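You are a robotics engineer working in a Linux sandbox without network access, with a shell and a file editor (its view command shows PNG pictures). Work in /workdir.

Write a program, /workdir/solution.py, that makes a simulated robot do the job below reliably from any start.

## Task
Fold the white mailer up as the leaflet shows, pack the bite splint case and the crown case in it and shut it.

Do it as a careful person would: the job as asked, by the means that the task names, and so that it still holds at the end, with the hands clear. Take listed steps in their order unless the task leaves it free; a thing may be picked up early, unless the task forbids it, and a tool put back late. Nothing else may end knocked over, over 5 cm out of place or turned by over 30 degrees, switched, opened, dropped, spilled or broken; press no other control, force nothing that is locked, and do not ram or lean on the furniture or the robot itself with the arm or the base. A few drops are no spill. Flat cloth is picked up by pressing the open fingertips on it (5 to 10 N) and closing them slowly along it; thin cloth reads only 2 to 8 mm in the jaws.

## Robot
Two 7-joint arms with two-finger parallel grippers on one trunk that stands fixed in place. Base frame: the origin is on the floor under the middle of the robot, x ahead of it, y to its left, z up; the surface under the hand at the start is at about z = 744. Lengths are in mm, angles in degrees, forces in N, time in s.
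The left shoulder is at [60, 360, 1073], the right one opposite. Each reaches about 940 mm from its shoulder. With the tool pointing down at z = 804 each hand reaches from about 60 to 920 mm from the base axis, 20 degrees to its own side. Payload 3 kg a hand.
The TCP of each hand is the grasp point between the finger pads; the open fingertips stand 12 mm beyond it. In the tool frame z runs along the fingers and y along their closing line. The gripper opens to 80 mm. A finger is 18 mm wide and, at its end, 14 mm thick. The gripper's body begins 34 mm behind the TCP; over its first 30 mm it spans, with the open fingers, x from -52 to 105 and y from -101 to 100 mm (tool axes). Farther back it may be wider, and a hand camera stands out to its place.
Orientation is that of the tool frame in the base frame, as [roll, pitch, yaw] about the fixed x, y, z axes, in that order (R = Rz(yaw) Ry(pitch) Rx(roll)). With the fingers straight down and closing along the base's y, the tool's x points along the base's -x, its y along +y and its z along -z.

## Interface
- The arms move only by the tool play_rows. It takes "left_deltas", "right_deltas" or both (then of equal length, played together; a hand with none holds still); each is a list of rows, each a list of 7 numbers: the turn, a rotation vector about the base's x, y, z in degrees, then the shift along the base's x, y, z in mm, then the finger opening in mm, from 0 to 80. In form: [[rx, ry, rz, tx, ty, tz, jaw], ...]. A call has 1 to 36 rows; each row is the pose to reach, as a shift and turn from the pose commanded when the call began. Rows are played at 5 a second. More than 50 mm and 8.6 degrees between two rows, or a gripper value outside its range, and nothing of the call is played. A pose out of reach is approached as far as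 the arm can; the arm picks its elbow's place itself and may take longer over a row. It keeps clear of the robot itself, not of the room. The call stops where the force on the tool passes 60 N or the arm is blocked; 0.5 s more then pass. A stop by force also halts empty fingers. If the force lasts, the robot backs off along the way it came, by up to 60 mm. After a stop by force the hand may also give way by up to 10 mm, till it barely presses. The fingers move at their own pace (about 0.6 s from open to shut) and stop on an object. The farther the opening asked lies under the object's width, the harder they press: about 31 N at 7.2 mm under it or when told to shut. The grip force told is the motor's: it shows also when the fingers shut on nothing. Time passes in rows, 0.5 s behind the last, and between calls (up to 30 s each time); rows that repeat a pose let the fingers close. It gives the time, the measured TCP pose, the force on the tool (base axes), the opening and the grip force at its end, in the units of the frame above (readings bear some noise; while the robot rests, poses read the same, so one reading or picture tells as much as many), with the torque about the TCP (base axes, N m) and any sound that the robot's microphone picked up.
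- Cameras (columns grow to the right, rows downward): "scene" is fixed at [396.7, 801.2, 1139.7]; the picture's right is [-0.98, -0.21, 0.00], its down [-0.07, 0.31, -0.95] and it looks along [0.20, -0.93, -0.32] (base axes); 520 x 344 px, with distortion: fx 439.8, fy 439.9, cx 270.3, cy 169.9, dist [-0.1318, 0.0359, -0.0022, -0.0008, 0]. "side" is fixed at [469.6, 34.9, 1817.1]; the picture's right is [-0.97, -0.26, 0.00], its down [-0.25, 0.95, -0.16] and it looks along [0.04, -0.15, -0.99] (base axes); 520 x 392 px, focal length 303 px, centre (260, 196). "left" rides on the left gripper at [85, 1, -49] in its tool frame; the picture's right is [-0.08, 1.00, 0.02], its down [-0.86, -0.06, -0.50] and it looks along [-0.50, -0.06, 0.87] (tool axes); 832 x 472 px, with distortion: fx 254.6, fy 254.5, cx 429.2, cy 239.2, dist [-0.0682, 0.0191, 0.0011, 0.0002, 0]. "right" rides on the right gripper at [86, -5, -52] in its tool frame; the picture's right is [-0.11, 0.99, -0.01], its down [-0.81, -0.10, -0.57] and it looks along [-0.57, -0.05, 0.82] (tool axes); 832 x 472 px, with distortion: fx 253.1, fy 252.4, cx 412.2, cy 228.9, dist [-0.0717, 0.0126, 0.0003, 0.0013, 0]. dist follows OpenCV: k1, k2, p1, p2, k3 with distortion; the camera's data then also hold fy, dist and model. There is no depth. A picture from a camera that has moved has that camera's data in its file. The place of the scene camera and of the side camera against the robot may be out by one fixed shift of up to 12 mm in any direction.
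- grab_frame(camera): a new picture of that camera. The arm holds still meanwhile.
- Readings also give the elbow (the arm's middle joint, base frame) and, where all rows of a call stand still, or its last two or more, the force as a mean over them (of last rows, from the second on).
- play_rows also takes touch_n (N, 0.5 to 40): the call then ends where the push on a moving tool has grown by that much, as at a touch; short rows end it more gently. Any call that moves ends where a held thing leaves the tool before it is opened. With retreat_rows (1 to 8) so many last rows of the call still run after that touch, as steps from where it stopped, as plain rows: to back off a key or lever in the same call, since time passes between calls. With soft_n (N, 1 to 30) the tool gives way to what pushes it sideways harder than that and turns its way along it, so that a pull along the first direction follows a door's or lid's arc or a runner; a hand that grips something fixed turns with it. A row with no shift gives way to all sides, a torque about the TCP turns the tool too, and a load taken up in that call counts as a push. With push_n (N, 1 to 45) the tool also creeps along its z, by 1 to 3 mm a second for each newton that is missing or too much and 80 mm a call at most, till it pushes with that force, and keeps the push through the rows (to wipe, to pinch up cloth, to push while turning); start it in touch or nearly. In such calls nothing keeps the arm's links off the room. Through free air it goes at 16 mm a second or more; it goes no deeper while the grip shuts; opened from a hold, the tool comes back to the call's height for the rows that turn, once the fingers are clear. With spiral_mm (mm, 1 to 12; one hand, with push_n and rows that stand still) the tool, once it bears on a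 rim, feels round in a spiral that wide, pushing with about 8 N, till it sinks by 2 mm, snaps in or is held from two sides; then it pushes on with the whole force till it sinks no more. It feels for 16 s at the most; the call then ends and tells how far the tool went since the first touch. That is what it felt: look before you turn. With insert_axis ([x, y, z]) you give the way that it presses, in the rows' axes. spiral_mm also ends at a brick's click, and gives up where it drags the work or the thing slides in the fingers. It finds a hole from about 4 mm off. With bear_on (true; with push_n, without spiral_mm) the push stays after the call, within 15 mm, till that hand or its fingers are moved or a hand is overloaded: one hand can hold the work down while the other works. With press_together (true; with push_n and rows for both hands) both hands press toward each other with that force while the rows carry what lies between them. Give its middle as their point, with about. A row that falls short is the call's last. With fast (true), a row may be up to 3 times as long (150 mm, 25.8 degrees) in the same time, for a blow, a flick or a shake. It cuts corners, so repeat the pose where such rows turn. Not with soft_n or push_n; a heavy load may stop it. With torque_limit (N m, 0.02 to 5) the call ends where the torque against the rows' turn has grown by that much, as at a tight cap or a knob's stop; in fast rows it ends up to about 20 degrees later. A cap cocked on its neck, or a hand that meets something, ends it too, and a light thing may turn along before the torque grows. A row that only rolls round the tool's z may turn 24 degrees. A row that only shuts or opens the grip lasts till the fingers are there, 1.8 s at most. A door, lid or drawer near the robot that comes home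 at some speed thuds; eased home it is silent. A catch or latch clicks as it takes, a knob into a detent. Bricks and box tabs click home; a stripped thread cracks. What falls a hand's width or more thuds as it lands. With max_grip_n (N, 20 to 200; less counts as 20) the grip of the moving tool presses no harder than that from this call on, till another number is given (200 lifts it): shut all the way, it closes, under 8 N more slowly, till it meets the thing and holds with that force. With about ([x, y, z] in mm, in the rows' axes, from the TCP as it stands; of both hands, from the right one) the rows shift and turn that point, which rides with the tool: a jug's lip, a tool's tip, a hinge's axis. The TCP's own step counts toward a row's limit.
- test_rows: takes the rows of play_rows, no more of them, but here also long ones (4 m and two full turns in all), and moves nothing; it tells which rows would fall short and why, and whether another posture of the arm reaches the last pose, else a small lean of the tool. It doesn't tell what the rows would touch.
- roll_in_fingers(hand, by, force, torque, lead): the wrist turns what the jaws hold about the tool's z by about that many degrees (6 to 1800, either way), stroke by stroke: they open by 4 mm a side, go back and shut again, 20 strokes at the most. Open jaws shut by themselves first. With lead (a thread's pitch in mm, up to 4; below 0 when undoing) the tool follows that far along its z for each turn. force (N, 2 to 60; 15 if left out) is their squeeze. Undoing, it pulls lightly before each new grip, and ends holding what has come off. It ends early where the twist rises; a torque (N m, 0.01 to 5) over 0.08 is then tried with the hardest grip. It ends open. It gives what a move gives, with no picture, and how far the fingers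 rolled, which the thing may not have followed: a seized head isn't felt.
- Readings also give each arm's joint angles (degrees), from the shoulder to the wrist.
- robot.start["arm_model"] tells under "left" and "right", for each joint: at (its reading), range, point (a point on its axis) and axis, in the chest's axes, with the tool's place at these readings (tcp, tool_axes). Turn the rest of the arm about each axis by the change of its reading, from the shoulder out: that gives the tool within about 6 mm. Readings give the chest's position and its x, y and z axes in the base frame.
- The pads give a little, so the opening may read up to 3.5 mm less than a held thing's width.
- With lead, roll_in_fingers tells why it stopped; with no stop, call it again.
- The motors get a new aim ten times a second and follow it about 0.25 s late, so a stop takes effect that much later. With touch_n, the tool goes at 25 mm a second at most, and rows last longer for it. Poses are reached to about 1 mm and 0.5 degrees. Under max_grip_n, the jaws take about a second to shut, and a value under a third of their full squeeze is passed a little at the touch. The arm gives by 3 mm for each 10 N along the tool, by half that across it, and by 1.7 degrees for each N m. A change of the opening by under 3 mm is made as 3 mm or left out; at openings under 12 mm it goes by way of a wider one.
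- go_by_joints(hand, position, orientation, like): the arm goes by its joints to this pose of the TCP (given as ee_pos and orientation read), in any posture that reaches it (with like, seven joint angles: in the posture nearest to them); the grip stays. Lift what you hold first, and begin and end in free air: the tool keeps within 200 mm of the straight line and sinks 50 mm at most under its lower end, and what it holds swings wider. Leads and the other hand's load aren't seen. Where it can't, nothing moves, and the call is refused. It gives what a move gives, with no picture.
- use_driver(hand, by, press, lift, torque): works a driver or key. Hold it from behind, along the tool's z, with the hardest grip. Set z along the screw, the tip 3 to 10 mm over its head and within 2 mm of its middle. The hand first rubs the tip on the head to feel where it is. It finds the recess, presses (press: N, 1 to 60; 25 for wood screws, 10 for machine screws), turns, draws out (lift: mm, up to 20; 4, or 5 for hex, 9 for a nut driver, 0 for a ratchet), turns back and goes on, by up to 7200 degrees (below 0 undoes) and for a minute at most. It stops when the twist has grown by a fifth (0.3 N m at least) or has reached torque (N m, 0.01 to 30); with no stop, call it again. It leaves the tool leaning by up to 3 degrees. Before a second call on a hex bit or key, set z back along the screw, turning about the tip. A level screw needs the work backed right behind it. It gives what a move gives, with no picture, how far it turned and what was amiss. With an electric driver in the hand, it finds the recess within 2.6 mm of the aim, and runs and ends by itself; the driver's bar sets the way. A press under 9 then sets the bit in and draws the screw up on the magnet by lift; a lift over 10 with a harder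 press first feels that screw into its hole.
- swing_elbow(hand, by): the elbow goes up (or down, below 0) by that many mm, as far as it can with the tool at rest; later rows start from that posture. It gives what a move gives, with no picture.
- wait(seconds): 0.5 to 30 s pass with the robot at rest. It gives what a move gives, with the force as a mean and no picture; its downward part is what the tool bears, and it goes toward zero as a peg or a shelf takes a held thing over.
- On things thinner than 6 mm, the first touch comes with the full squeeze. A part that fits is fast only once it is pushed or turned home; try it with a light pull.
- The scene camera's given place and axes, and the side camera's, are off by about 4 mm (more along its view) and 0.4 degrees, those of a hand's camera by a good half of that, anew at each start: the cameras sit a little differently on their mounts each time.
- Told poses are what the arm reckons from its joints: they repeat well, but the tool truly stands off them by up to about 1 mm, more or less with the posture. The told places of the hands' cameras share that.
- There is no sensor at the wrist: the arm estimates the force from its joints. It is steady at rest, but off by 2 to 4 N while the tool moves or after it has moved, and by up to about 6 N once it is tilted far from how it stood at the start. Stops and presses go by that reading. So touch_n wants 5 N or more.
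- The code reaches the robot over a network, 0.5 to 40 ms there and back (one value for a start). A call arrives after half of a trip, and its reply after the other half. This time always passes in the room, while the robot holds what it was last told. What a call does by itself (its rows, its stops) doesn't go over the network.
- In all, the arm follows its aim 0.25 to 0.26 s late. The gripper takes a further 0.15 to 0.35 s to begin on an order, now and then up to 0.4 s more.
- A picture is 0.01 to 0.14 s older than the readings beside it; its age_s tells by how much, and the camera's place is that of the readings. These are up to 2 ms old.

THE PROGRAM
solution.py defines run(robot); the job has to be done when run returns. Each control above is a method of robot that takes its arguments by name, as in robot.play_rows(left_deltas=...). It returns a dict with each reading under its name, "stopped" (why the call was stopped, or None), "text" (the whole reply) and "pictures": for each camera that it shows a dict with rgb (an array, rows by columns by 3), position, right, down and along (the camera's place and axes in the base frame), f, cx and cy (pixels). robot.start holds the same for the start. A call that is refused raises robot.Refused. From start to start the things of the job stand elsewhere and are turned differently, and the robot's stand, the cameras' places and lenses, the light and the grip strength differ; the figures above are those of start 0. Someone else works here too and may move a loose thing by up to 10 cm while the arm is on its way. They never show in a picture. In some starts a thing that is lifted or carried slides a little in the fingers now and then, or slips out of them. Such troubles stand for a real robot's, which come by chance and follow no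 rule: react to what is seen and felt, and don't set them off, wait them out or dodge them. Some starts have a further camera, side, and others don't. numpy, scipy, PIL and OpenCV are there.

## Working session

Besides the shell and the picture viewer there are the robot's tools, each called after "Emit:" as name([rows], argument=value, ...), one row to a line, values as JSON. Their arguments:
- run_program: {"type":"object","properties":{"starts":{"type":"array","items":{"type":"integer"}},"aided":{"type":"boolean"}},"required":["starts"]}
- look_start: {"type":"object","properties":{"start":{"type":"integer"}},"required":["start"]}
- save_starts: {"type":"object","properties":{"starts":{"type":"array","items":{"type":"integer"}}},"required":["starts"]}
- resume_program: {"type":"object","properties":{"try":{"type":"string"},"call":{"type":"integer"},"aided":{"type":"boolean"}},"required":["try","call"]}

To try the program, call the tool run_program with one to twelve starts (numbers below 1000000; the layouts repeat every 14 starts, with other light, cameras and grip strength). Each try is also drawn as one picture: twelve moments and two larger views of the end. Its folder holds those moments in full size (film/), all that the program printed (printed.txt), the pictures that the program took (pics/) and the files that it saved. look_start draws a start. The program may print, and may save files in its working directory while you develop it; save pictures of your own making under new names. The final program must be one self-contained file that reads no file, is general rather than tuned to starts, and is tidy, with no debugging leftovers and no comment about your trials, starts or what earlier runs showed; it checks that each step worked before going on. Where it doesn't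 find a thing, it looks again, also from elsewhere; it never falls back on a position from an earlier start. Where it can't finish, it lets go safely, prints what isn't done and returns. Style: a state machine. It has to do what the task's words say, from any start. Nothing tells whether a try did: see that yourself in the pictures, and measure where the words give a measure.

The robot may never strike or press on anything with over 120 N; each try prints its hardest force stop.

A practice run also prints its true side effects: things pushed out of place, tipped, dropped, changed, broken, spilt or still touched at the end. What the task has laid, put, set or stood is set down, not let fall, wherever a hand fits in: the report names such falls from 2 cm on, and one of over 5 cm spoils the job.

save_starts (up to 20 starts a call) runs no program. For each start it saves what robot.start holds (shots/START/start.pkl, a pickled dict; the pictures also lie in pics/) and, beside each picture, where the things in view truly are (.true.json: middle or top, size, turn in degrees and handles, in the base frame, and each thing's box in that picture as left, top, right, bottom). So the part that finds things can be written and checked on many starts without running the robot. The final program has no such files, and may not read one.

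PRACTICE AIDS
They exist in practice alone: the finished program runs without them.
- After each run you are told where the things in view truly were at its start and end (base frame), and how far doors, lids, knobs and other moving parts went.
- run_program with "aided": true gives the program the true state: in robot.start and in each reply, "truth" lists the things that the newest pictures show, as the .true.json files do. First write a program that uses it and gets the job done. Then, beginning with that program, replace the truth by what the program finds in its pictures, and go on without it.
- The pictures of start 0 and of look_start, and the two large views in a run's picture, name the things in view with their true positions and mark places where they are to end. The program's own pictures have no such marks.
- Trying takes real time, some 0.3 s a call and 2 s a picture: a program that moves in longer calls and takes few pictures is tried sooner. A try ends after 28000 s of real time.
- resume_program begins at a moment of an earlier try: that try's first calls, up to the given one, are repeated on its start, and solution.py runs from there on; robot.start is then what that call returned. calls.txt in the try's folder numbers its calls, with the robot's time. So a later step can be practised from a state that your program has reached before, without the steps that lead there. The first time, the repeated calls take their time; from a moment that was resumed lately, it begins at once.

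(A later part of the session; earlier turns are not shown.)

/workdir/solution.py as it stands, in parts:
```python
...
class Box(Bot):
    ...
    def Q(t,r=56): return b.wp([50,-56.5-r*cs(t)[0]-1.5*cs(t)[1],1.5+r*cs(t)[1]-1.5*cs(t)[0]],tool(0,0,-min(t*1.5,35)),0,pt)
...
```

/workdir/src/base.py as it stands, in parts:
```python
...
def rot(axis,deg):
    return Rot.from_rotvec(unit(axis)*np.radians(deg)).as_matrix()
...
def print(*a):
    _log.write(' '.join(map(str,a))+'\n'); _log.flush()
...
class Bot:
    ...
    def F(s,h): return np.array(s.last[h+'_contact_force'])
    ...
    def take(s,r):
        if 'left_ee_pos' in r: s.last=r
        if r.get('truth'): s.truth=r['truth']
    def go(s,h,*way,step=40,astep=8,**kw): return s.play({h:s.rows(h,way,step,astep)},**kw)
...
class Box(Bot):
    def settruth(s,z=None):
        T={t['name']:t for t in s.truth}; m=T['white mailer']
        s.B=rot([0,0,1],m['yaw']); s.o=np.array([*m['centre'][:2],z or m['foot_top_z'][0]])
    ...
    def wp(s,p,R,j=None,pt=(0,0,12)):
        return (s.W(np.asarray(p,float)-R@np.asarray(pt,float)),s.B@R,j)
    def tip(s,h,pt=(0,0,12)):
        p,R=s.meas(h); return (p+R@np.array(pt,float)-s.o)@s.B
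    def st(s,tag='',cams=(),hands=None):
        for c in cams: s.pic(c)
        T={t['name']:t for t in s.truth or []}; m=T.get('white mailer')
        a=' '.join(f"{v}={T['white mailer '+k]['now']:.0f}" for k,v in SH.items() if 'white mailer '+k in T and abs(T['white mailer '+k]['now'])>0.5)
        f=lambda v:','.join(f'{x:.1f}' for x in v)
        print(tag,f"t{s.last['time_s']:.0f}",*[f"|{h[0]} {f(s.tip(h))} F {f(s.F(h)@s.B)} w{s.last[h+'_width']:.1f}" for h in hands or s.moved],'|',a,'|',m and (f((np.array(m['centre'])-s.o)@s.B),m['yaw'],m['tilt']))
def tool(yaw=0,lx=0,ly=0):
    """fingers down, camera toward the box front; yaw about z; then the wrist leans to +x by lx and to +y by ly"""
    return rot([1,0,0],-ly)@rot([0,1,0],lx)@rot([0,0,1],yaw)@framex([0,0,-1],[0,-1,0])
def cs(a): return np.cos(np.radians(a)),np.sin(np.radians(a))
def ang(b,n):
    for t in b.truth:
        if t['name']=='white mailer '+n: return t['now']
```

```bash
cd /workdir; cat > src/e4.py <<'E'
def run(robot):
    b=Box(robot); b.settruth(734.3)
    RL=tool(-90,-25); RR=tool(0,0,0)
    b.go('left',b.wp([-70,0,100],RL,70),b.wp([-70,0,12],RL,70),b.wp([-70,0,6],RL,70))
    b.go('left',*[(None,)]*5,push_n=30,bear_on=True); b.st('press')
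    X=55
    for name,R0,pt,j in (('back',tool(90,0,2),(0,-14,12),0),('side',tool(0,0,3),(-9,0,12),0),('pad',tool(90,0,-4),(0,-40,12),80)):
      for pre,k in ((7,0),(7,1.5)):
        if name=='pad': pt=(0,-40*np.sign(R0[1,1]),12)
        if name=='back': pt=(0,14*np.sign(R0[1,1]),12)
        b.settruth(734.3)
        b.go('right',b.wp([X,-135,70],R0,j,pt),b.wp([X,-135,10],R0,j,pt),b.wp([X,-125,0.3],R0,j,pt))
        b.go('right',b.wp([X,-119.3+pre,0.3],R0,j,pt),step=3); b.st(name)
        r=62.8-pre
        for T in ((2,4),(6,8),(10,12),(16,20)):
            b.go('right',*[b.wp([X,-56.5-r*cs(t)[0],0.3+r*cs(t)[1]],rot([1,0,0],k*t)@R0,j,pt) for t in T],step=10); print(T,b.tip('right',pt).round(1),(b.F('right')@b.B).round(1),ang(b,'front wall'))
        b.go('right',b.wp([X,-135,25],R0,j,pt)); b.st('rel')
E
cat src/base.py src/e4.py > solution.py
```

```text
(no output)
```

Emit:
run_program(starts=[11], aided=true)

```text
start 11: the program ran to its end; ended at 60 s after 44 calls; force stops 0; side effects: mailer is still touched; picture: runs/010_start11/film.png
truly, at the start (base frame, mm): white mailer middle [614.0, 134.0, 736.0], turned -79.0 degrees; bite splint case middle [764.0, -119.0, 744.0], turned 118.0 degrees; white mailer inside top [618.0, 135.0, 737.0], turned -79.0 degrees; crown case middle [496.0, 419.0, 744.0], turned 100.0 degrees; white mailer right inner wall middle [650.0, -52.0, 736.0], turned to 0.0 degrees (shut 90.0, open 0.0); white mailer right front ear middle [550.0, 9.0, 736.0], turned to -0.0 degrees (shut 90.0, open 0.0); white mailer right wall top middle [644.0, -18.0, 736.0], turned to 0.0 degrees (shut 90.0, open 0.0); white mailer right outer wall middle [637.0, 16.0, 736.0], turned to -0.0 degrees (shut 90.0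, open 0.0); white mailer left inner wall middle [578.0, 320.0, 736.0], turned to 0.0 degrees (shut 90.0, open 0.0); white mailer left wall top middle [585.0, 286.0, 736.0], turned to 0.0 degrees (shut 90.0, open 0.0); white mailer right back ear middle [720.0, 43.0, 736.0], turned to 0.0 degrees (shut 90.0, open 0.0); white mailer front wall middle [528.0, 117.0, 736.0], turned to 0.0 degrees (shut 90.0, open 0.0); white mailer left outer wall middle [591.0, 252.0, 736.0], turned to -0.0 degrees (shut 90.0, open 0.0); white mailer left front ear middle [508.0, 225.0, 736.0], turned to -0.0 degrees (shut 90.0, open 0.0); white mailer left back ear middle [678.0, 258.0, 736.0], turned to 0.0 degrees (shut 90.0, open 0.0); white mailer back wall middle [701.0, 151.0, 736.0], turned to -0.0 degrees (shut 90.0, open 0.0)
truly, at the end (base frame, mm): white mailer middle [628.0, 135.0, 736.0], turned -74.0 degrees; bite splint case middle [764.0, -119.0, 744.0], turned 118.0 degrees; white mailer inside top [632.0, 137.0, 737.0], turned -74.0 degrees; crown case middle [496.0, 419.0, 744.0], turned 100.0 degrees; white mailer left outer wall middle [595.0, 251.0, 736.0], turned to 0.1 degrees (shut 90.0, open 0.0); white mailer front wall middle [544.0, 111.0, 736.0], turned to 0.5 degrees (shut 90.0, open 0.0); white mailer right front ear middle [576.0, 6.0, 736.0], turned to 0.0 degrees (shut 90.0, open 0.0); white mailer left wall top middle [585.0, 284.0, 736.0], turned to -0.0 degrees (shut 90.0, open 0.0); white mailer left front ear middle [514.0, 217.0, 736.0], turned to 0.0 degrees (shut 90.0, open 0.0); white mailer left back ear middle [681.0, 265.0, 736.0], turned to 0.1 degrees (shut 90.0, open 0.0); white mailer back wall middle [713.0, 160.0, 736.0], turned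 to -0.0 degrees (shut 90.0, open 0.0); white mailer left inner wall middle [575.0, 317.0, 736.0], turned to -0.0 degrees (shut 90.0, open 0.0); white mailer right outer wall middle [662.0, 20.0, 736.0], turned to -0.0 degrees (shut 90.0, open 0.0); white mailer right wall top middle [672.0, -13.0, 736.0], turned to 0.0 degrees (shut 90.0, open 0.0); white mailer right inner wall middle [681.0, -46.0, 736.0], turned to -0.0 degrees (shut 90.0, open 0.0); white mailer left lid wing middle [768.0, 281.0, 736.0], turned to 0.1 degrees (shut 90.0, open 0.0)
truly, parts that move: white mailer right inner wall turns from 90 (shut) to 0 (open) degrees: 0 at the start, 0 to 0 on the way, -0 at the end; white mailer right front ear turns from 90 (shut) to 0 (open) degrees: -0 at the start, -0 to -0 on the way, 0 at the end; white mailer right wall top turns from 90 (shut) to 0 (open) degrees: 0 at the start, 0 to 0 on the way, 0 at the end; white mailer right outer wall turns from 90 (shut) to 0 (open) degrees: -0 at the start, -0 to -0 on the way, -0 at the end; white mailer left inner wall turns from 90 (shut) to 0 (open) degrees: 0 at the start, 0 to 0 on the way, -0 at the end; white mailer left wall top turns from 90 (shut) to 0 (open) degrees: 0 at the start, 0 to 0 on the way, -0 at the end; white mailer right back ear turns from 90 (shut) to 0 (open) degrees: 0 at the start, 0 to 0 on the way, 0 at the end; white mailer front wall turns from 90 (shut) to 0 (open) degrees: 0 at the start, 0 to 15.8 on the way, 0.5 at the end
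```

```bash
cd /workdir; cut -c1-300 $(./L)/log.txt
```

```text
press t5 |l -68.9,2.1,6.8 F -7.0,-7.6,31.1 w69.9 |  | ('1.4,1.8,1.7', -79.0, 0)
back t10 |r 55.8,-129.5,0.8 F 4.9,-7.9,4.0 w0.0 |  | ('0.4,2.0,1.7', -78.0, 0)
(2, 4) [  55.9 -115.4    2.6] [ 3.8 -6.7 -0.1] 2.1
(6, 8) [  55.9 -115.     6.2] [ 3.7 -6.3 -1.4] 5.2
(10, 12) [  55.9 -114.4   10. ] [ 3.9 -6.  -2.3] 8.9
(16, 20) [  56.2 -112.6   16.4] [ 2.9 -7.5 -2.4] 14.7
rel t15 |r 54.6,-150.0,25.1 F 0.8,0.6,0.1 w0.0 |  | ('0.6,2.9,1.7', -78.0, 0)
back t18 |r 56.0,-130.4,0.8 F 4.6,-10.5,2.9 w0.0 |  | ('0.4,2.0,1.7', -78.0, 0)
(2, 4) [  56.  -115.7    2.6] [ 2.3 -7.2 -0.8] 2.2
(6, 8) [  56.3 -115.3    5.5] [ 4.3 -5.9 -0.8] 4.7
(10, 12) [  56.2 -114.5    9.8] [ 5.4 -8.4 -2.3] 8.5
(16, 20) [  56.9 -111.7   17.9] [ 4.5 -7.7 -1.3] 15.2
rel t23 |r 54.9,-149.6,26.0 F -1.0,-0.7,-0.1 w0.0 |  | ('0.6,2.9,1.7', -77.0, 0)
side t28 |r 55.7,-126.3,1.1 F 4.4,-12.5,2.7 w0.0 |  | ('-0.5,2.2,1.7', -76.0, 0)
(2, 4) [  56.2 -117.     2.1] [  4.7 -10.6  -0.4] 1.5
(6, 8) [  56.3 -116.5    5.5] [  4.8 -10.4  -0.5] 4.6
(10, 12) [  56.3 -115.8    9.3] [  5.2 -11.1  -0.3] 8.1
(16, 20) [  54.8 -109.2   20. ] [-0.2  0.9  0.1] 0.5
rel t33 |r 54.3,-144.3,25.4 F 1.4,0.9,-1.6 w0.0 |  | ('0.4,1.9,1.7', -76.0, 0)
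side t36 |r 55.4,-127.6,0.5 F 4.5,-14.8,3.9 w0.0 |  | ('-0.7,1.2,1.7', -76.0, 0)
(2, 4) [  56.2 -116.5    1.5] [ 4.5 -9.5 -1.1] 1.2
(6, 8) [  55.  -111.8    8. ] [ 0.3  0.3 -1.1] 1.5
(10, 12) [  55.  -111.    11.4] [ 0.6 -0.  -0.7] 1.5
(16, 20) [  55.3 -108.7   18.8] [ 1.3 -0.1 -1.3] 1.5
rel t42 |r 54.9,-144.6,24.9 F -0.1,-0.4,-0.4 w0.0 | F=2 | ('-0.7,1.2,1.7', -76.0, 0)
pad t47 |r 54.6,-78.6,2.5 F 4.4,-16.9,6.3 w80.0 | F=1 | ('0.0,0.0,1.7', -76.0, 0)
(2, 4) [  55.8 -116.8    1.4] [  4.  -11.8  -1.3] 1.8
(6, 8) [  56.  -116.4    5. ] [  3.9 -10.8  -1.7] 5.1
(10, 12) [  56.4 -115.6    8.5] [  5.7 -11.2  -2.3] 8.4
(16, 20) [  56.8 -113.4   16.4] [  5.9 -11.2  -2.1] 15.8
rel t51 |r 55.2,-95.5,27.1 F 0.5,0.8,-1.1 w79.6 |  | ('0.5,1.9,1.7', -75.0, 0)
pad t54 |r 55.7,-77.7,3.1 F 3.9,-14.4,6.5 w80.0 |  | ('-0.7,1.2,1.7', -74.0, 0)
(2, 4) [  56.2 -116.8    2.3] [  3.4 -11.4   0. ] 1.2
(6, 8) [  56.6 -116.2    6. ] [  5.8 -11.2   0.4] 4.3
(10, 12) [  56.7 -115.4    9.3] [  4.1 -10.6  -1.6] 7.3
(16, 20) [  54.6 -108.9   19. ] [1.1 0.5 1.3] 0.5
rel t60 |r 54.7,-95.5,27.2 F -0.5,-0.2,0.3 w79.6 |  | ('-0.7,1.2,1.7', -74.0, 0)
```

```bash
cd /workdir; cat > src/e4.py <<'E'
def run(robot):
    b=Box(robot); b.settruth(734.3)
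    RL=tool(0,0,25); RR=tool(0,0,0)
    b.go('left',b.wp([0,45,100],RL,70),b.wp([0,45,12],RL,70),b.wp([0,45,6],RL,70))
    b.go('left',*[(None,)]*5,push_n=35,bear_on=True); b.st('press')
    X=45; R0=tool(90,0,0); pt=(0,14*np.sign(R0[1,1]),12); j=0
    def rep(tag,pt):
        a=ang(b,'front wall'); F=b.F('right')@b.B; c,s=cs(a); p=b.tip('right',pt)
        M=-(F[1]*(p[2]-1.5)-F[2]*(p[1]+54.5))/1000
        print(tag,p.round(1),F.round(1),'ang',a,'M %.2f'%M,'tilt',[t['tilt'] for t in b.truth if t['name']=='white mailer'])
    b.go('right',b.wp([X,-135,70],R0,j,pt),b.wp([X,-135,10],R0,j,pt),b.wp([X,-125,0.3],R0,j,pt))
    b.go('right',b.wp([X,-110.3,0.3],R0,j,pt),step=3); b.st()
    r=53.8
    for T in ((2,4),(6,8),(10,12),(16,20),(25,30),(35,40),(45,50),(55,60)):
        b.go('right',*[b.wp([X,-56.5-r*cs(t)[0]-cs(t)[1],0.3+r*cs(t)[1]],rot([1,0,0],0.6*t)@R0,j,pt) for t in T],step=10); rep(T,pt)
    b.go('right',b.wp([X,-135,60],None or rot([1,0,0],30)@R0,j,pt),step=8); rep('rel',pt)
    if ang(b,'front wall')<8: return
    pt=(-9,0,12)
    def P(t,r=50): return b.wp([X,-54.5-r*cs(t)[0]-1.5*cs(t)[1],1.5+r*cs(t)[1]-1.5*cs(t)[0]],tool(0,0,-np.interp(t,[0,14,20],[0,35,40])),0,pt)
    b.go('right',P(30,100),P(14,80),b.wp([X,-130,12],tool(0,0,-35),0,pt))
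    a0=14
    for a in (30,45,60,20,75,90,80,70,60,40,110,60,130,80,145,80):
        b.go('right',*[P(t) for t in np.linspace(a0,a,2+abs(a-a0)//10)],step=8); b.take(robot.wait(seconds=1)); rep(f'a{a}',pt)
        if a<a0-15: b.take(robot.wait(seconds=10)); rep('wait',pt)
        a0=a
E
cat src/base.py src/e4.py > solution.py
```

```text
(no output)
```

Emit:
run_program(starts=[11], aided=true)

```text
start 11: the program ran to its end; ended at 130 s after 51 calls; force stops 0; side effects: mailer is still touched; mailer front is still touched; picture: runs/011_start11/film.png
truly, at the start (base frame, mm): white mailer middle [614.0, 134.0, 736.0], turned -79.0 degrees; bite splint case middle [764.0, -119.0, 744.0], turned 118.0 degrees; white mailer inside top [618.0, 135.0, 737.0], turned -79.0 degrees; crown case middle [496.0, 419.0, 744.0], turned 100.0 degrees; white mailer right inner wall middle [650.0, -52.0, 736.0], turned to 0.0 degrees (shut 90.0, open 0.0); white mailer right front ear middle [550.0, 9.0, 736.0], turned to -0.0 degrees (shut 90.0, open 0.0); white mailer right wall top middle [644.0, -18.0, 736.0], turned to 0.0 degrees (shut 90.0, open 0.0); white mailer right outer wall middle [637.0, 16.0, 736.0], turned to -0.0 degrees (shut 90.0, open 0.0); white mailer left inner wall middle [578.0, 320.0, 736.0], turned to 0.0 degrees (shut 90.0, open 0.0); white mailer left wall top middle [585.0, 286.0, 736.0], turned to 0.0 degrees (shut 90.0, open 0.0); white mailer right back ear middle [720.0, 43.0, 736.0], turned to 0.0 degrees (shut 90.0, open 0.0); white mailer front wall middle [528.0, 117.0, 736.0], turned to 0.0 degrees (shut 90.0, open 0.0); white mailer left outer wall middle [591.0, 252.0, 736.0], turned to -0.0 degrees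 (shut 90.0, open 0.0); white mailer left front ear middle [508.0, 225.0, 736.0], turned to -0.0 degrees (shut 90.0, open 0.0); white mailer left back ear middle [678.0, 258.0, 736.0], turned to 0.0 degrees (shut 90.0, open 0.0); white mailer back wall middle [701.0, 151.0, 736.0], turned to -0.0 degrees (shut 90.0, open 0.0)
truly, at the end (base frame, mm): white mailer middle [622.0, 134.0, 750.0], turned -76.0 degrees; bite splint case middle [764.0, -119.0, 744.0], turned 118.0 degrees; white mailer inside top [626.0, 135.0, 750.0], turned -76.0 degrees; crown case middle [496.0, 419.0, 744.0], turned 100.0 degrees; white mailer front wall middle [551.0, 116.0, 789.0], turned to 38.0 degrees (shut 90.0, open 0.0); white mailer back wall middle [706.0, 154.0, 736.0], turned to 14.5 degrees (shut 90.0, open 0.0); white mailer right front ear middle [577.0, 10.0, 787.0], turned to -1.0 degrees (shut 90.0, open 0.0); white mailer right back ear middle [731.0, 47.0, 736.0], turned to 0.5 degrees (shut 90.0, open 0.0); white mailer left back ear middle [679.0, 261.0, 736.0], turned to 0.8 degrees (shut 90.0, open 0.0); white mailer right outer wall middle [651.0, 17.0, 752.0], turned to 3.2 degrees (shut 90.0, open 0.0); white mailer lid middle [790.0, 175.0, 736.0], turned to 0.1 degrees (shut 90.0, open 0.0); white mailer left outer wall middle [594.0, 250.0, 752.0], turned to 3.2 degrees (shut 90.0, open 0.0); white mailer left front ear middle [525.0, 223.0, 788.0], turned to 0.2 degrees (shut 90.0, open 0.0); white mailer right wall top middle [660.0, -16.0, 754.0], turned to -0.0 degrees (shut 90.0, open 0.0); white mailer left wall top middle [586.0, 284.0, 753.0], turned to -0.0 degrees (shut 90.0, open 0.0); white mailer right lid wing middle [814.0, 77.0, 736.0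], turned to 0.1 degrees (shut 90.0, open 0.0)
truly, parts that move: white mailer right inner wall turns from 90 (shut) to 0 (open) degrees: 0 at the start, 0 to 0 on the way, -0 at the end; white mailer right front ear turns from 90 (shut) to 0 (open) degrees: -0 at the start, -1.2 to -0 on the way, -1 at the end; white mailer right wall top turns from 90 (shut) to 0 (open) degrees: 0 at the start, 0 to 0 on the way, -0 at the end; white mailer right outer wall turns from 90 (shut) to 0 (open) degrees: -0 at the start, -0 to 4.3 on the way, 3.2 at the end; white mailer left inner wall turns from 90 (shut) to 0 (open) degrees: 0 at the start, 0 to 0 on the way, 0 at the end; white mailer left wall top turns from 90 (shut) to 0 (open) degrees: 0 at the start, 0 to 0 on the way, -0 at the end; white mailer right back ear turns from 90 (shut) to 0 (open) degrees: 0 at the start, 0 to 0.5 on the way, 0.5 at the end; white mailer front wall turns from 90 (shut) to 0 (open) degrees: 0 at the start, 0 to 56 on the way, 38 at the end
```

```bash
cd /workdir; cut -c1-300 $(./L)/log.txt
```

```text
press t5 |l 0.4,45.5,6.6 F -5.8,3.0,37.2 w69.9 |  | ('0.0,0.0,1.7', -79.0, 0)
 t10 |r 44.8,-131.8,0.6 F 4.2,-18.1,6.5 w0.0 |  | ('0.0,0.0,1.7', -79.0, 0)
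(2, 4) [  45.3 -117.5    1.4] [  3.  -14.5  -0.6] ang 0.9 M 0.04 tilt [0]
(6, 8) [  45.2 -116.7    5. ] [  3.8 -13.6  -1.6] ang 3.7 M 0.15 tilt [0]
(10, 12) [  45.5 -116.1    8.5] [  6.2 -14.9  -1.5] ang 6.7 M 0.20 tilt [0]
(16, 20) [  45.5 -114.9   16.2] [  4.4 -17.3  -0.2] ang 11.8 M 0.27 tilt [1]
(25, 30) [  45.9 -110.3   26.6] [  7.1 -16.8   3.8] ang 24.4 M 0.21 tilt [0]
(35, 40) [  45.7 -104.2   37.1] [  8.8 -17.1   8.4] ang 35.5 M 0.19 tilt [0]
(45, 50) [ 45.6 -96.6  46.1] [ 10.1 -15.1  12. ] ang 46.1 M 0.17 tilt [0]
(55, 60) [ 45.6 -88.5  53.8] [  8.  -14.7  15.2] ang 56.0 M 0.25 tilt [0]
rel [  44.6 -135.6   60.2] [ 1.4  0.3 -0.4] ang 24.3 M 0.01 tilt [0]
a30 [ 44.6 -99.   25.4] [-0.  -0.7 -1.7] ang 34.3 M 0.09 tilt [0]
a45 [ 44.6 -92.7  36.4] [ 1.7 -3.4 -1.5] ang 42.8 M 0.18 tilt [1]
a60 [ 45.  -81.1  44.5] [ 2.2 -1.2 -1.8] ang 44.8 M 0.10 tilt [6]
a20 [  44.5 -102.    17.8] [ 1.4 -1.1 -0.1] ang 28.0 M 0.02 tilt [0]
wait [  44.5 -102.1   17.8] [ 1.8 -1.4 -0.1] ang 28.0 M 0.03 tilt [0]
a75 [ 44.7 -69.1  49.2] [ 2.1 -3.4 -2.2] ang 41.8 M 0.19 tilt [14]
a90 [ 43.9 -58.9  52.6] [ 3.  -9.8  0.3] ang 36.7 M 0.50 tilt [20]
a80 [ 44.5 -64.9  50.7] [ 2.  -0.7 -1.3] ang 35.2 M 0.05 tilt [17]
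a70 [ 45.2 -72.7  48.1] [ 3.1 -0.3 -0.5] ang 35.5 M 0.02 tilt [14]
a60 [ 45.1 -80.7  44.8] [ 1.2 -0.5  0.4] ang 35.3 M 0.01 tilt [11]
a40 [ 44.8 -93.8  32.4] [ 1.5  0.8 -1.2] ang 33.8 M 0.02 tilt [4]
wait [ 44.8 -93.8  32.5] [ 1.3  0.5 -1.3] ang 33.8 M 0.04 tilt [4]
a110 [ 45.3 -41.3  47.4] [ 2.1 -9.5 -3.7] ang 37.5 M 0.39 tilt [24]
a60 [ 44.8 -80.4  44.3] [ 2.2 -2.5 -1.4] ang 34.1 M 0.14 tilt [11]
wait [ 44.8 -80.5  44.3] [ 1.9 -2.7 -1.1] ang 34.2 M 0.14 tilt [11]
a130 [ 45.  -31.2  42.3] [  8.4 -27.1   5.9] ang 50.2 M 1.24 tilt [22]
a80 [ 45.  -64.7  50.3] [-0.4 -1.1 -1.4] ang 39.2 M 0.07 tilt [14]
wait [ 45.1 -64.7  50.4] [ 0.1 -1.1 -1.4] ang 39.4 M 0.07 tilt [13]
a145 [ 40.8 -22.9  32. ] [  2.2 -24.1   2. ] ang 41.6 M 0.80 tilt [25]
a80 [ 44.6 -64.6  50.2] [-0.1 -1.1 -0.5] ang 37.8 M 0.06 tilt [14]
wait [ 44.7 -64.6  50.2] [ 0.4 -0.9 -0.5] ang 38.0 M 0.05 tilt [14]
```

```bash
cd /workdir; python3 - <<'E'
s=open('src/e4.py').read()
s=s.replace("RL=tool(0,0,25)","RL=tool(-180,0,20)").replace("b.go('left',b.wp([0,45,100],RL,70),b.wp([0,45,12],RL,70),b.wp([0,45,6],RL,70))","b.go('left',b.wp([-50,0,200],tool(-90),50),b.wp([-35,0,100],RL,50),b.wp([-35,0,12],RL,50),b.wp([-35,0,6],RL,50))")
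s=s.replace("((2,4),(6,8),(10,12),(16,20),(25,30),(35,40),(45,50),(55,60))","((1,2,3,4,5,6,8,10,12,16,20,25,30,35,40,45,50,55,60),)")
s=s[:s.index("    for a in (30,45")]+"""    for a,w in ((60,1),(20,10),(90,1),(40,10),(90,20),(40,20),(110,1),(60,10),(120,1),(70,5),(120,10),(70,30)):
        b.go('right',*[P(t) for t in np.linspace(a0,a,2+abs(a-a0)//10)],step=10); rep(f'a{a}',pt)
        for k in range(2 if w>1 else 0): b.take(robot.wait(seconds=w/2)); rep(f'   wait{w/2}',pt)
        a0=a
"""
open('src/e4.py','w').write(s)
E
cat src/base.py src/e4.py > solution.py
```

```text
(no output)
```

Emit:
run_program(starts=[11], aided=true)

```text
start 11: the program ran to its end; ended at 14 s after 6 calls; force stops 0; side effects: mailer is still touched; picture: runs/012_start11/film.png
truly, at the start (base frame, mm): white mailer middle [614.0, 134.0, 736.0], turned -79.0 degrees; bite splint case middle [764.0, -119.0, 744.0], turned 118.0 degrees; white mailer inside top [618.0, 135.0, 737.0], turned -79.0 degrees; crown case middle [496.0, 419.0, 744.0], turned 100.0 degrees; white mailer right inner wall middle [650.0, -52.0, 736.0], turned to 0.0 degrees (shut 90.0, open 0.0); white mailer right front ear middle [550.0, 9.0, 736.0], turned to -0.0 degrees (shut 90.0, open 0.0); white mailer right wall top middle [644.0, -18.0, 736.0], turned to 0.0 degrees (shut 90.0, open 0.0); white mailer right outer wall middle [637.0, 16.0, 736.0], turned to -0.0 degrees (shut 90.0, open 0.0); white mailer left inner wall middle [578.0, 320.0, 736.0], turned to 0.0 degrees (shut 90.0, open 0.0); white mailer left wall top middle [585.0, 286.0, 736.0], turned to 0.0 degrees (shut 90.0, open 0.0); white mailer right back ear middle [720.0, 43.0, 736.0], turned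 to 0.0 degrees (shut 90.0, open 0.0); white mailer front wall middle [528.0, 117.0, 736.0], turned to 0.0 degrees (shut 90.0, open 0.0); white mailer left outer wall middle [591.0, 252.0, 736.0], turned to -0.0 degrees (shut 90.0, open 0.0); white mailer left front ear middle [508.0, 225.0, 736.0], turned to -0.0 degrees (shut 90.0, open 0.0); white mailer left back ear middle [678.0, 258.0, 736.0], turned to 0.0 degrees (shut 90.0, open 0.0); white mailer back wall middle [701.0, 151.0, 736.0], turned to -0.0 degrees (shut 90.0, open 0.0)
truly, at the end (base frame, mm): white mailer middle [614.0, 134.0, 736.0], turned -79.0 degrees; bite splint case middle [764.0, -119.0, 744.0], turned 118.0 degrees; white mailer inside top [618.0, 135.0, 737.0], turned -79.0 degrees; crown case middle [496.0, 419.0, 744.0], turned 100.0 degrees; white mailer left outer wall middle [592.0, 252.0, 736.0], turned to 0.0 degrees (shut 90.0, open 0.0); white mailer back wall middle [701.0, 151.0, 736.0], turned to 0.0 degrees (shut 90.0, open 0.0); white mailer front wall middle [528.0, 117.0, 736.0], turned to 0.0 degrees (shut 90.0, open 0.0); white mailer right front ear middle [550.0, 9.0, 736.0], turned to 0.0 degrees (shut 90.0, open 0.0); white mailer left back ear middle [678.0, 258.0, 736.0], turned to 0.0 degrees (shut 90.0, open 0.0); white mailer left front ear middle [508.0, 225.0, 736.0], turned to 0.0 degrees (shut 90.0, open 0.0); white mailer left wall top middle [585.0, 286.0, 736.0], turned to -0.0 degrees (shut 90.0, open 0.0); white mailer left inner wall middle [578.0, 320.0, 736.0], turned to -0.0 degrees (shut 90.0, open 0.0); white mailer right outer wall middle [637.0, 16.0, 736.0], turned to 0.0 degrees (shut 90.0, open 0.0); white mailer right back ear middle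 [720.0, 43.0, 736.0], turned to 0.0 degrees (shut 90.0, open 0.0); white mailer lid middle [786.0, 167.0, 736.0], turned to -0.0 degrees (shut 90.0, open 0.0); white mailer left lid wing middle [767.0, 266.0, 736.0], turned to 0.0 degrees (shut 90.0, open 0.0)
truly, parts that move: white mailer right inner wall turns from 90 (shut) to 0 (open) degrees: 0 at the start, 0 to 0 on the way, 0 at the end; white mailer right front ear turns from 90 (shut) to 0 (open) degrees: -0 at the start, -0 to -0 on the way, 0 at the end; white mailer right wall top turns from 90 (shut) to 0 (open) degrees: 0 at the start, 0 to 0 on the way, 0 at the end; white mailer right outer wall turns from 90 (shut) to 0 (open) degrees: -0 at the start, -0 to -0 on the way, 0 at the end; white mailer left inner wall turns from 90 (shut) to 0 (open) degrees: 0 at the start, 0 to 0 on the way, -0 at the end; white mailer left wall top turns from 90 (shut) to 0 (open) degrees: 0 at the start, 0 to 0 on the way, -0 at the end; white mailer right back ear turns from 90 (shut) to 0 (open) degrees: 0 at the start, 0 to 0 on the way, 0 at the end; white mailer front wall turns from 90 (shut) to 0 (open) degrees: 0 at the start, 0 to 0 on the way, 0 at the end
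```

```bash
cd /workdir; cut -c1-300 $(./L)/log.txt
```

```text
press t7 |l -34.7,0.3,6.0 F -2.2,-1.4,37.1 w50.0 |  | ('0.0,0.0,1.7', -79.0, 0)
SHORT right [ -4.6 -13.1  82.1]
NOTE ['right hand out of reach, approached as far as the arm can: row 13 (row 13: the arm would meet the other arm; short by 18.0 mm and 7.0 degrees)']
SHORT right [-18.9 -16.1  82.4]
NOTE ['right hand out of reach, approached as far as the arm can: row 2 (row 2: the arm would meet the other arm; short by 6.0 mm and 1.0 degrees)']
 t11 |r 57.3,-145.9,82.7 F 0.1,0.5,1.0 w0.0 |  | ('0.0,0.0,1.7', -79.0, 0)
SHORT right [-40.1 -20.2  46.2]
NOTE ['right hand out of reach, approached as far as the arm can: row 1 (row 1: the arm would meet the other arm; short by 10.0 mm and 1.0 degrees)']
(1, 2, 3, 4, 5, 6, 8, 10, 12, 16, 20, 25, 30, 35, 40, 45, 50, 55, 60) [  59.1 -132.    82.6] [0.3 0.5 0.8] ang 0.0 M -0.10 tilt [0]
rel [  44.7 -135.    60. ] [ 0.5 -0.5 -0.2] ang 0.0 M 0.05 tilt [0]
```

```bash
cd /workdir; cat > geo.py <<'E'
"""offline geometry: arms, hands, box; all drawn / checked in the box frame"""
import numpy as np, cv2, pickle
from scipy.spatial import ConvexHull
from scipy.spatial.transform import Rotation as Rot
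np.set_printoptions(suppress=True,linewidth=200,precision=1)
def unit(v): v=np.asarray(v,float); return v/np.linalg.norm(v)
def rot(a,d):
    a=unit(a); t=np.radians(d); K=np.array([[0,-a[2],a[1]],[a[2],0,-a[0]],[-a[1],a[0],0]]); return np.eye(3)+np.sin(t)*K+(1-np.cos(t))*K@K
def framex(z,x):
    z=unit(z); x=np.asarray(x,float); x=unit(x-z*(x@z)); return np.column_stack([x,np.cross(z,x),z])
def tool(yaw=0,lx=0,ly=0): return rot([1,0,0],-ly)@rot([0,1,0],lx)@rot([0,0,1],yaw)@framex([0,0,-1],[0,-1,0])
def cs(a): return np.cos(np.radians(a)),np.sin(np.radians(a))
AM=pickle.load(open('/workdir/shots/0/start.pkl','rb'))['arm_model']
def fk(h,q):
    m=AM[h]; R=np.eye(3); t=np.array([0,0,1073.]); P=[];A=[]
    for i in range(7):
        p=np.array(m['point'][i]); a=np.array(m['axis'][i]); P.append(R@p+t); A.append(R@a)
        r=rot(a,q[i]-m['at'][i]); t=t+R@(p-r@p); R=R@r
    return R@m['tcp']+t,R@np.array(m['tool_axes']).T,np.array(P),np.array(A)
def ik(h,p,R,q,n=60):
    q=np.array(q,float); rg=np.array(AM[h]['range']); mid=np.array([0,0,0,110,0,70,-45.]); w=np.array([.2,.3,1,.3,.3,.3,.1])
    for k in range(n):
        p0,R0,P,A=fk(h,q); e=np.r_[(p-p0)/300,Rot.from_matrix(R@R0.T).as_rotvec()]
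        J=np.vstack([np.cross(A,p0-P).T/300,A.T]); Ji=J.T@np.linalg.inv(J@J.T+1e-4*np.eye(6))
        d=Ji@e+((np.eye(7)-Ji@J)@(w*np.radians(mid-q))*0.3 if k<n-8 else 0)
        d*=min(1,0.2/np.abs(d).max()); q=np.clip(q+np.degrees(d),rg[:,0],rg[:,1])
        if np.abs(d).max()<2e-4: break
    p0,R0,P,A=fk(h,q)
    return q,np.linalg.norm(p-p0)+np.degrees(Rot.from_matrix(R@R0.T).magnitude())
def spheres(h,q):
    p,R,P,A=fk(h,q); z=R[:,2]; w=P[5]; a=A[5]; f=A[4]*np.sign(A[4]@(w-P[3])); S=[]
    def cap(u,v,r,n): S.extend([[*(u+(v-u)*t),r] for t in np.linspace(0,1,n)])
    cap(p-135*z,p-250*z,47,5); cap(p-207*z,w,48,3); cap(w-10*a,w+78*a,50,4)
    cap(w+85*a-40*f,w+60*a-170*f,36,4); cap(w-210*f,w-300*f,58,3); cap(P[3]-55*A[3],P[3]+55*A[3],58,3); cap(P[0],P[2],62,5)
    return np.array(S)
def box(x,y,z): return np.array([[a,b,c] for a in x for b in y for c in z],float)
def handparts(j):
    H={}
    for s in(1,-1):
        H[f'tip{s:+d}']=box((-9,9),(s*j/2,s*(j/2+14)),(-5,12))
        H[f'fin{s:+d}']=np.vstack([box((-9,9),(s*j/2,s*(j/2+14)),(-5,)),box((-10.5,10.5),(s*(j/2+8),s*(j/2+26)),(-22,-36))])
    H['body']=np.vstack([box((-17,17),(-96,96),(-34,)),box((-22,22),(-103,103),(-46,)),box((-22,22),(-98,98),(-105,)),box((-31,31),(-20,20),(-100,)),box((-15,15),(-95,100),(-130,))])
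    H['block']=box((-52,-28),(-18,18),(-85,-44))
    H['cam']=box((-16,16),(-19,19),(-30,2))@rot([0,1,0],-35).T+[89,0,-51]
    H['stalk']=np.vstack([box((30,),(-7,7),(-99,-87)),box((85,),(-9,9),(-76,-63))])
    return H
def edgepts(V,step=4):
    h=ConvexHull(V); E={tuple(sorted((s[i],s[(i+1)%3]))) for s in h.simplices for i in range(3)}
    return np.vstack([np.linspace(V[a],V[b],2+int(np.linalg.norm(V[a]-V[b])/step)) for a,b in E]),h.equations
class Part:
    def __init__(s,V): s.V=V; s.E,s.Q=edgepts(V)
    def at(s,R,t):
        o=Part.__new__(Part); o.V=s.V@R.T+t; o.E=s.E@R.T+t; n=s.Q[:,:3]@R.T; o.Q=np.c_[n,s.Q[:,3]-n@t]; return o
    def sd(s,X): return (X@s.Q[:,:3].T+s.Q[:,3]).max(1)
def dist(a,b):
    if (a.V.min(0)-b.V.max(0)>25).any() or (b.V.min(0)-a.V.max(0)>25).any(): return 25
    return min(a.sd(b.E).min(),b.sd(a.E).min())
_HP={}
def hand(p,R,j):
    j=round(j)
    if j not in _HP: _HP[j]={k:Part(v) for k,v in handparts(j).items()}
    return {k:v.at(R,p) for k,v in _HP[j].items()}
PAN={'floor':(None,None,None,[(-88,-56.5),(88,-56.5),(88,56.5),(-88,56.5)]),
 'F':('floor',(0,-56.5),(-1,0),[(-85,-56.5),(85,-56.5),(85,-119.3),(-85,-119.3)]),
 'B':('floor',(0,56.5),(1,0),[(-85,56.5),(85,56.5),(85,119.3),(-85,119.3)]),
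 'lid':('B',(0,119.3),(1,0),[(-77,119.3),(77,119.3),(77,229.1),(-77,229.1)]),
 'tuck':('lid',(0,229.1),(1,0),[(-72,229.1),(72,229.1),(72,265),(66,279),(52,285),(-52,285),(-66,279),(-72,265)])}
for n,s in(('R',1),('L',-1)):
    def add(k,par,x,pts): PAN[n+k]=(par,(s*x,0),(0,-s),[(s*a,b) for a,b in pts])
    add('o','floor',88.3,[(88.3,-57),(151.3,-57),(151.3,57),(88.3,57)]); add('t',n+'o',151.3,[(151.3,-53),(158.2,-53),(158.2,53),(151.3,53)])
    add('i',n+'t',158.2,[(158.2,-53),(218.5,-50.5),(218.5,50.5),(158.2,53)])
    ear=[(85,59.5),(132,59.5),(136,64),(136,102),(112,116),(85,118)]
    add('Be','B',85,ear); add('Fe','F',85,[(a,-b) for a,b in ear])
    add('w','lid',77,[(77,121.5),(95,127),(114,145),(130,168),(130,203),(77,222)])
_PP={k:Part(np.array([[a,b,z] for a,b in v[3] for z in(0,3)],float)) for k,v in PAN.items()}
def panelT(A):
    T={}
    for k,(par,piv,ax,_) in PAN.items():
        if par is None: T[k]=(np.eye(3),np.zeros(3)); continue
        R,t=T[par]; r=rot([*ax,0],A.get(k,0)); p=np.array([*piv,1.5]); T[k]=(R@r,t+R@(p-r@p))
    return T
def panels(A): return {k:_PP[k].at(*v) for k,v in panelT(A).items()}
class World:
    def __init__(s,o=(590,0,740),yaw=-90):
        s.o=np.array(o,float); s.B=rot([0,0,1],yaw); s.q={h:np.array(AM[h]['at']) for h in('left','right')}; s.H={}; s.S={}; s.err={}; s.A={}
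    def set(s,h,p,R,j,pt=(0,0,12)):
        p=np.asarray(p,float)-R@np.asarray(pt,float); best=None
        for q7 in (None,-130,40):
            q0=s.q[h].copy() if q7 is None else np.r_[AM[h]['at'][:6],q7]
            q,e=ik(h,s.o+s.B@p,s.B@R,q0)
            if best is None or e<best[1]-0.5: best=(q,e)
            if e<1: break
        s.q[h],s.err[h]=best
        S=spheres(h,s.q[h]); S[:,:3]=(S[:,:3]-s.o)@s.B; s.S[h]=S; s.H[h]=hand(p,R,j)
    def check(s,lim=5,joints=True):
        P=panels(s.A); o=[]
        for h in s.H:
            if s.err[h]>1: o.append(f'{h} UNREACHED {s.err[h]:.0f}')
            if joints: o.append(h[0]+str(s.q[h].round().astype(int).tolist()))
            for k,v in s.H[h].items():
                if v.V[:,2].min()<lim: o.append(f'{h[0]}.{k}/table {v.V[:,2].min():.1f}')
                for n,p in P.items():
                    d=dist(v,p)
                    if d<lim: o.append(f'{h[0]}.{k}/{n} {d:.1f}')
            S=s.S[h]
            if (S[:,2]-S[:,3]).min()<15: o.append(f'{h[0]}.arm/table {(S[:,2]-S[:,3]).min():.0f}')
            for n,p in P.items():
                d=(np.linalg.norm(S[:,None,:3]-p.E[None],axis=2).min(1)-S[:,3]).min()
                if d<lim: o.append(f'{h[0]}.arm/{n} {d:.0f}')
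        if len(s.H)==2:
            a,b=s.S['left'],s.S['right']; d=(np.linalg.norm(a[:,None,:3]-b[None,:,:3],axis=2)-a[:,None,3]-b[None,:,3]).min()
            if d<40: o.append(f'ARMS {d:.0f}')
            for k,v in s.H['left'].items():
                for n,p in s.H['right'].items():
                    d=dist(v,p)
                    if d<15: o.append(f'HANDS {k}/{n} {d:.0f}')
            for h,S in(('left',b),('right',a)):
                for k,v in s.H[h].items():
                    d=(np.linalg.norm(S[:,None,:3]-v.E[None],axis=2).min(1)-S[:,3]).min()
                    if d<20: o.append(f'HANDARM {h[0]}.{k} {d:.0f}')
        return '; '.join(o)
    def draw(s,az=0,el=0,sc=0.9,size=(520,400),c=(0,20,130)):
        V=rot([1,0,0],el)@rot([0,0,1],-az); img=np.full((size[1],size[0],3),255,np.uint8); Z=np.full(img.shape[:2],1e9)
        gx,gy=np.meshgrid((np.arange(size[0])-size[0]/2)/sc,(size[1]/2-np.arange(size[1]))/sc)
        def poly(P,col):
            n=P.Q[:,:3]@V.T; d=P.Q[:,3]+P.Q[:,:3]@np.array(c,float); v=(P.V-c)@V.T
            m=(gx>=v[:,0].min()-1)&(gx<=v[:,0].max()+1)&(gy>=v[:,2].min()-1)&(gy<=v[:,2].max()+1)
            if not m.any(): return
            ny=np.where(np.abs(n[:,1])<1e-6,1e-6,n[:,1]); t=-(gx[m][:,None]*n[:,0]+gy[m][:,None]*n[:,2]+d)/ny
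            lo=np.where(ny<0,t,-1e12); k=lo.argmax(1); lo=lo.max(1); ok=(lo<=np.where(ny>0,t,1e12).min(1))&(lo<Z[m])
            idx=tuple(a[ok] for a in np.nonzero(m)); Z[idx]=lo[ok]; img[idx]=np.array(col)*(0.6+0.4*(n[k[ok]]@unit([.3,-.7,.6])))[:,None]
        poly(Part(box((-450,450),(-130,500),(-20,0))),(200,160,110))
        for k,p in panels(s.A).items(): poly(p,(250,250,190) if k[-1] in 'ew' else (230,230,230))
        for h,col in(('left',(120,160,255)),('right',(255,140,120))):
            if h not in s.H: continue
            for k,p in s.H[h].items(): poly(p,col if k[:3] in('bod','fin') else np.array(col)*.5)
            for S in s.S[h]:
                v=V@(S[:3]-c); r2=S[3]**2-(gx-v[0])**2-(gy-v[2])**2; t=v[1]-np.sqrt(np.maximum(r2,0)); m=(r2>0)&(t<Z); Z[m]=t[m]; img[m]=np.array(col)*(0.5+0.5*np.sqrt(r2[m])/S[3])[:,None]
        img[(np.abs(np.diff(Z,axis=0,prepend=Z[:1]))>8)|(np.abs(np.diff(Z,axis=1,prepend=Z[:,:1]))>8)]=30
        return img
def save(ims,cols=3,f='/workdir/v/g.png'):
    ims=list(ims)+[ims[0]*0]*(-len(ims)%cols)
    cv2.imwrite(f,np.vstack([np.hstack(ims[k:k+cols]) for k in range(0,len(ims),cols)])[...,::-1])
E
cat > t.py <<'E'
from geo import *
w=World((580,0,740))
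for al,d in((0,198),(90,214),(-90,188)):
    w.set('left',[-60,0,148],tool(al),80); w.set('right',[d-60,0,148],tool(-al),20); print(w.check())
w=World((614,134,734),-79)
w.set('left',[-35,0,6],tool(-180,0,20),50); w.set('right',[57,-146,83],tool(83),0); print(w.check())
I=[w.draw(30,25)]
for hp,hR in(([-20,15,7],tool(0,0,25)),([-60,-5,7],tool(-90,-25)),([-60,-5,7],tool(-90,-35))):
  w.set('left',hp,hR,50); w.A={}
  w.set('right',[45,-133,0.3],tool(90),0); print(w.check(2))
  for t in (90,120):
    w.A={'F':t}; w.set('right',[45,-56.5-50*cs(t)[0]-1.5,1.5+50*cs(t)[1]],tool(0,0,-40),0,(-9,0,12)); print(t,w.check(2))
  I.append(w.draw(70,15))
save(I,2)
E
python3 t.py
```

```text
l[28, 22, 2, 116, -1, 42, 31]; r[21, 17, 2, 124, -1, 39, 24]; HANDS body/body -7
l[31, 22, -2, 116, 1, 42, 119]; r[22, 16, 0, 125, 0, 39, 111]; HANDS cam/cam -12; HANDS cam/stalk 7; HANDS stalk/cam 7
l[25, 22, 5, 116, -3, 42, -58]; r[20, 17, 4, 123, -2, 40, -65]
l[9, 44, 8, 102, 4, 52, -156]; l.tip+1/table 2.9; l.tip+1/floor -0.1; l.tip-1/table 2.9; l.tip-1/floor -0.1; r[38, 28, 6, 119, -6, 33, -46]
l[15, 49, 2, 91, 11, 62, 20]; l.tip+1/floor 0.2; l.tip-1/floor 0.2; r[38, 41, 6, 112, -8, 27, -51]; r.tip+1/table 0.3; r.tip-1/table 0.3; r.tip-1/F -0.3
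90 l[15, 49, 2, 91, 11, 62, 20]; l.tip+1/floor 0.2; l.tip-1/floor 0.2; r[82, 53, -32, 116, 40, -11, 15]; r.tip+1/F 0.0; r.tip-1/F 0.0
120 l[15, 49, 2, 91, 11, 62, 20]; l.tip+1/floor 0.2; l.tip-1/floor 0.2; r[79, 55, -32, 112, 35, -10, 19]; r.tip+1/F -0.2; r.tip-1/F -0.2; HANDS cam/body 5
l[-11, 39, 26, 125, 37, 12, -106]; l.tip+1/floor 0.2; l.tip-1/floor 0.2; r[38, 41, 6, 112, -8, 27, -51]; r.tip+1/table 0.3; r.tip-1/table 0.3; r.tip-1/F -0.3
90 l[-11, 39, 26, 125, 37, 12, -106]; l.tip+1/floor 0.2; l.tip-1/floor 0.2; l.fin-1/F -1.0; l.fin-1/LFe -1.0; l.body/F -16.5; l.body/LFe -16.7; r[82, 53, -32, 116, 40, -11, 15]; r.tip+1/F 0.0; r.tip-1/F 0.0; HANDS body/body 11
120 l[-11, 39, 26, 125, 37, 12, -106]; l.tip+1/floor 0.2; l.tip-1/floor 0.2; l.tip-1/F -1.5; l.fin-1/F -1.5; l.fin-1/LFe -1.0; l.body/F -9.6; l.body/LFe -11.3; r[79, 55, -32, 112, 35, -10, 19]; r.tip+1/F -0.2; r.tip-1/F -0.2; HANDS body/body 7
l[5, 36, 8, 121, 75, 28, -137]; l.tip+1/table 1.8; l.tip+1/floor -1.2; l.tip-1/table 1.8; l.tip-1/floor -1.2; l.cam/table -8.2; l.cam/Li -5.8; r[38, 41, 6, 112, -8, 27, -51]; r.tip+1/table 0.3; r.tip-1/table 0.3; r.tip-1/F -0.3
90 l[5, 36, 8, 121, 75, 28, -137]; l.tip+1/table 1.8; l.tip+1/floor -1.2; l.tip-1/table 1.8; l.tip-1/floor -1.2; l.fin-1/F -1.0; l.fin-1/LFe -1.0; l.body/F -11.0; l.body/LFe -21.7; l.cam/table -8.2; l.cam/Li -5.8; r[82, 53, -32, 116, 40, -11, 15]; r.tip+1/F 0.0; r.tip-1/F 0.0
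120 l[5, 36, 8, 121, 75, 28, -137]; l.tip+1/table 1.8; l.tip+1/floor -1.2; l.tip-1/table 1.8; l.tip-1/floor -1.2; l.tip-1/F -1.4; l.fin-1/F -4.8; l.fin-1/LFe -4.3; l.body/F -9.0; l.body/LFe -16.1; l.cam/table -8.2; l.cam/Li -5.8; r[79, 55, -32, 112, 35, -10, 19]; r.tip+1/F -0.2; r.tip-1/F -0.2
```

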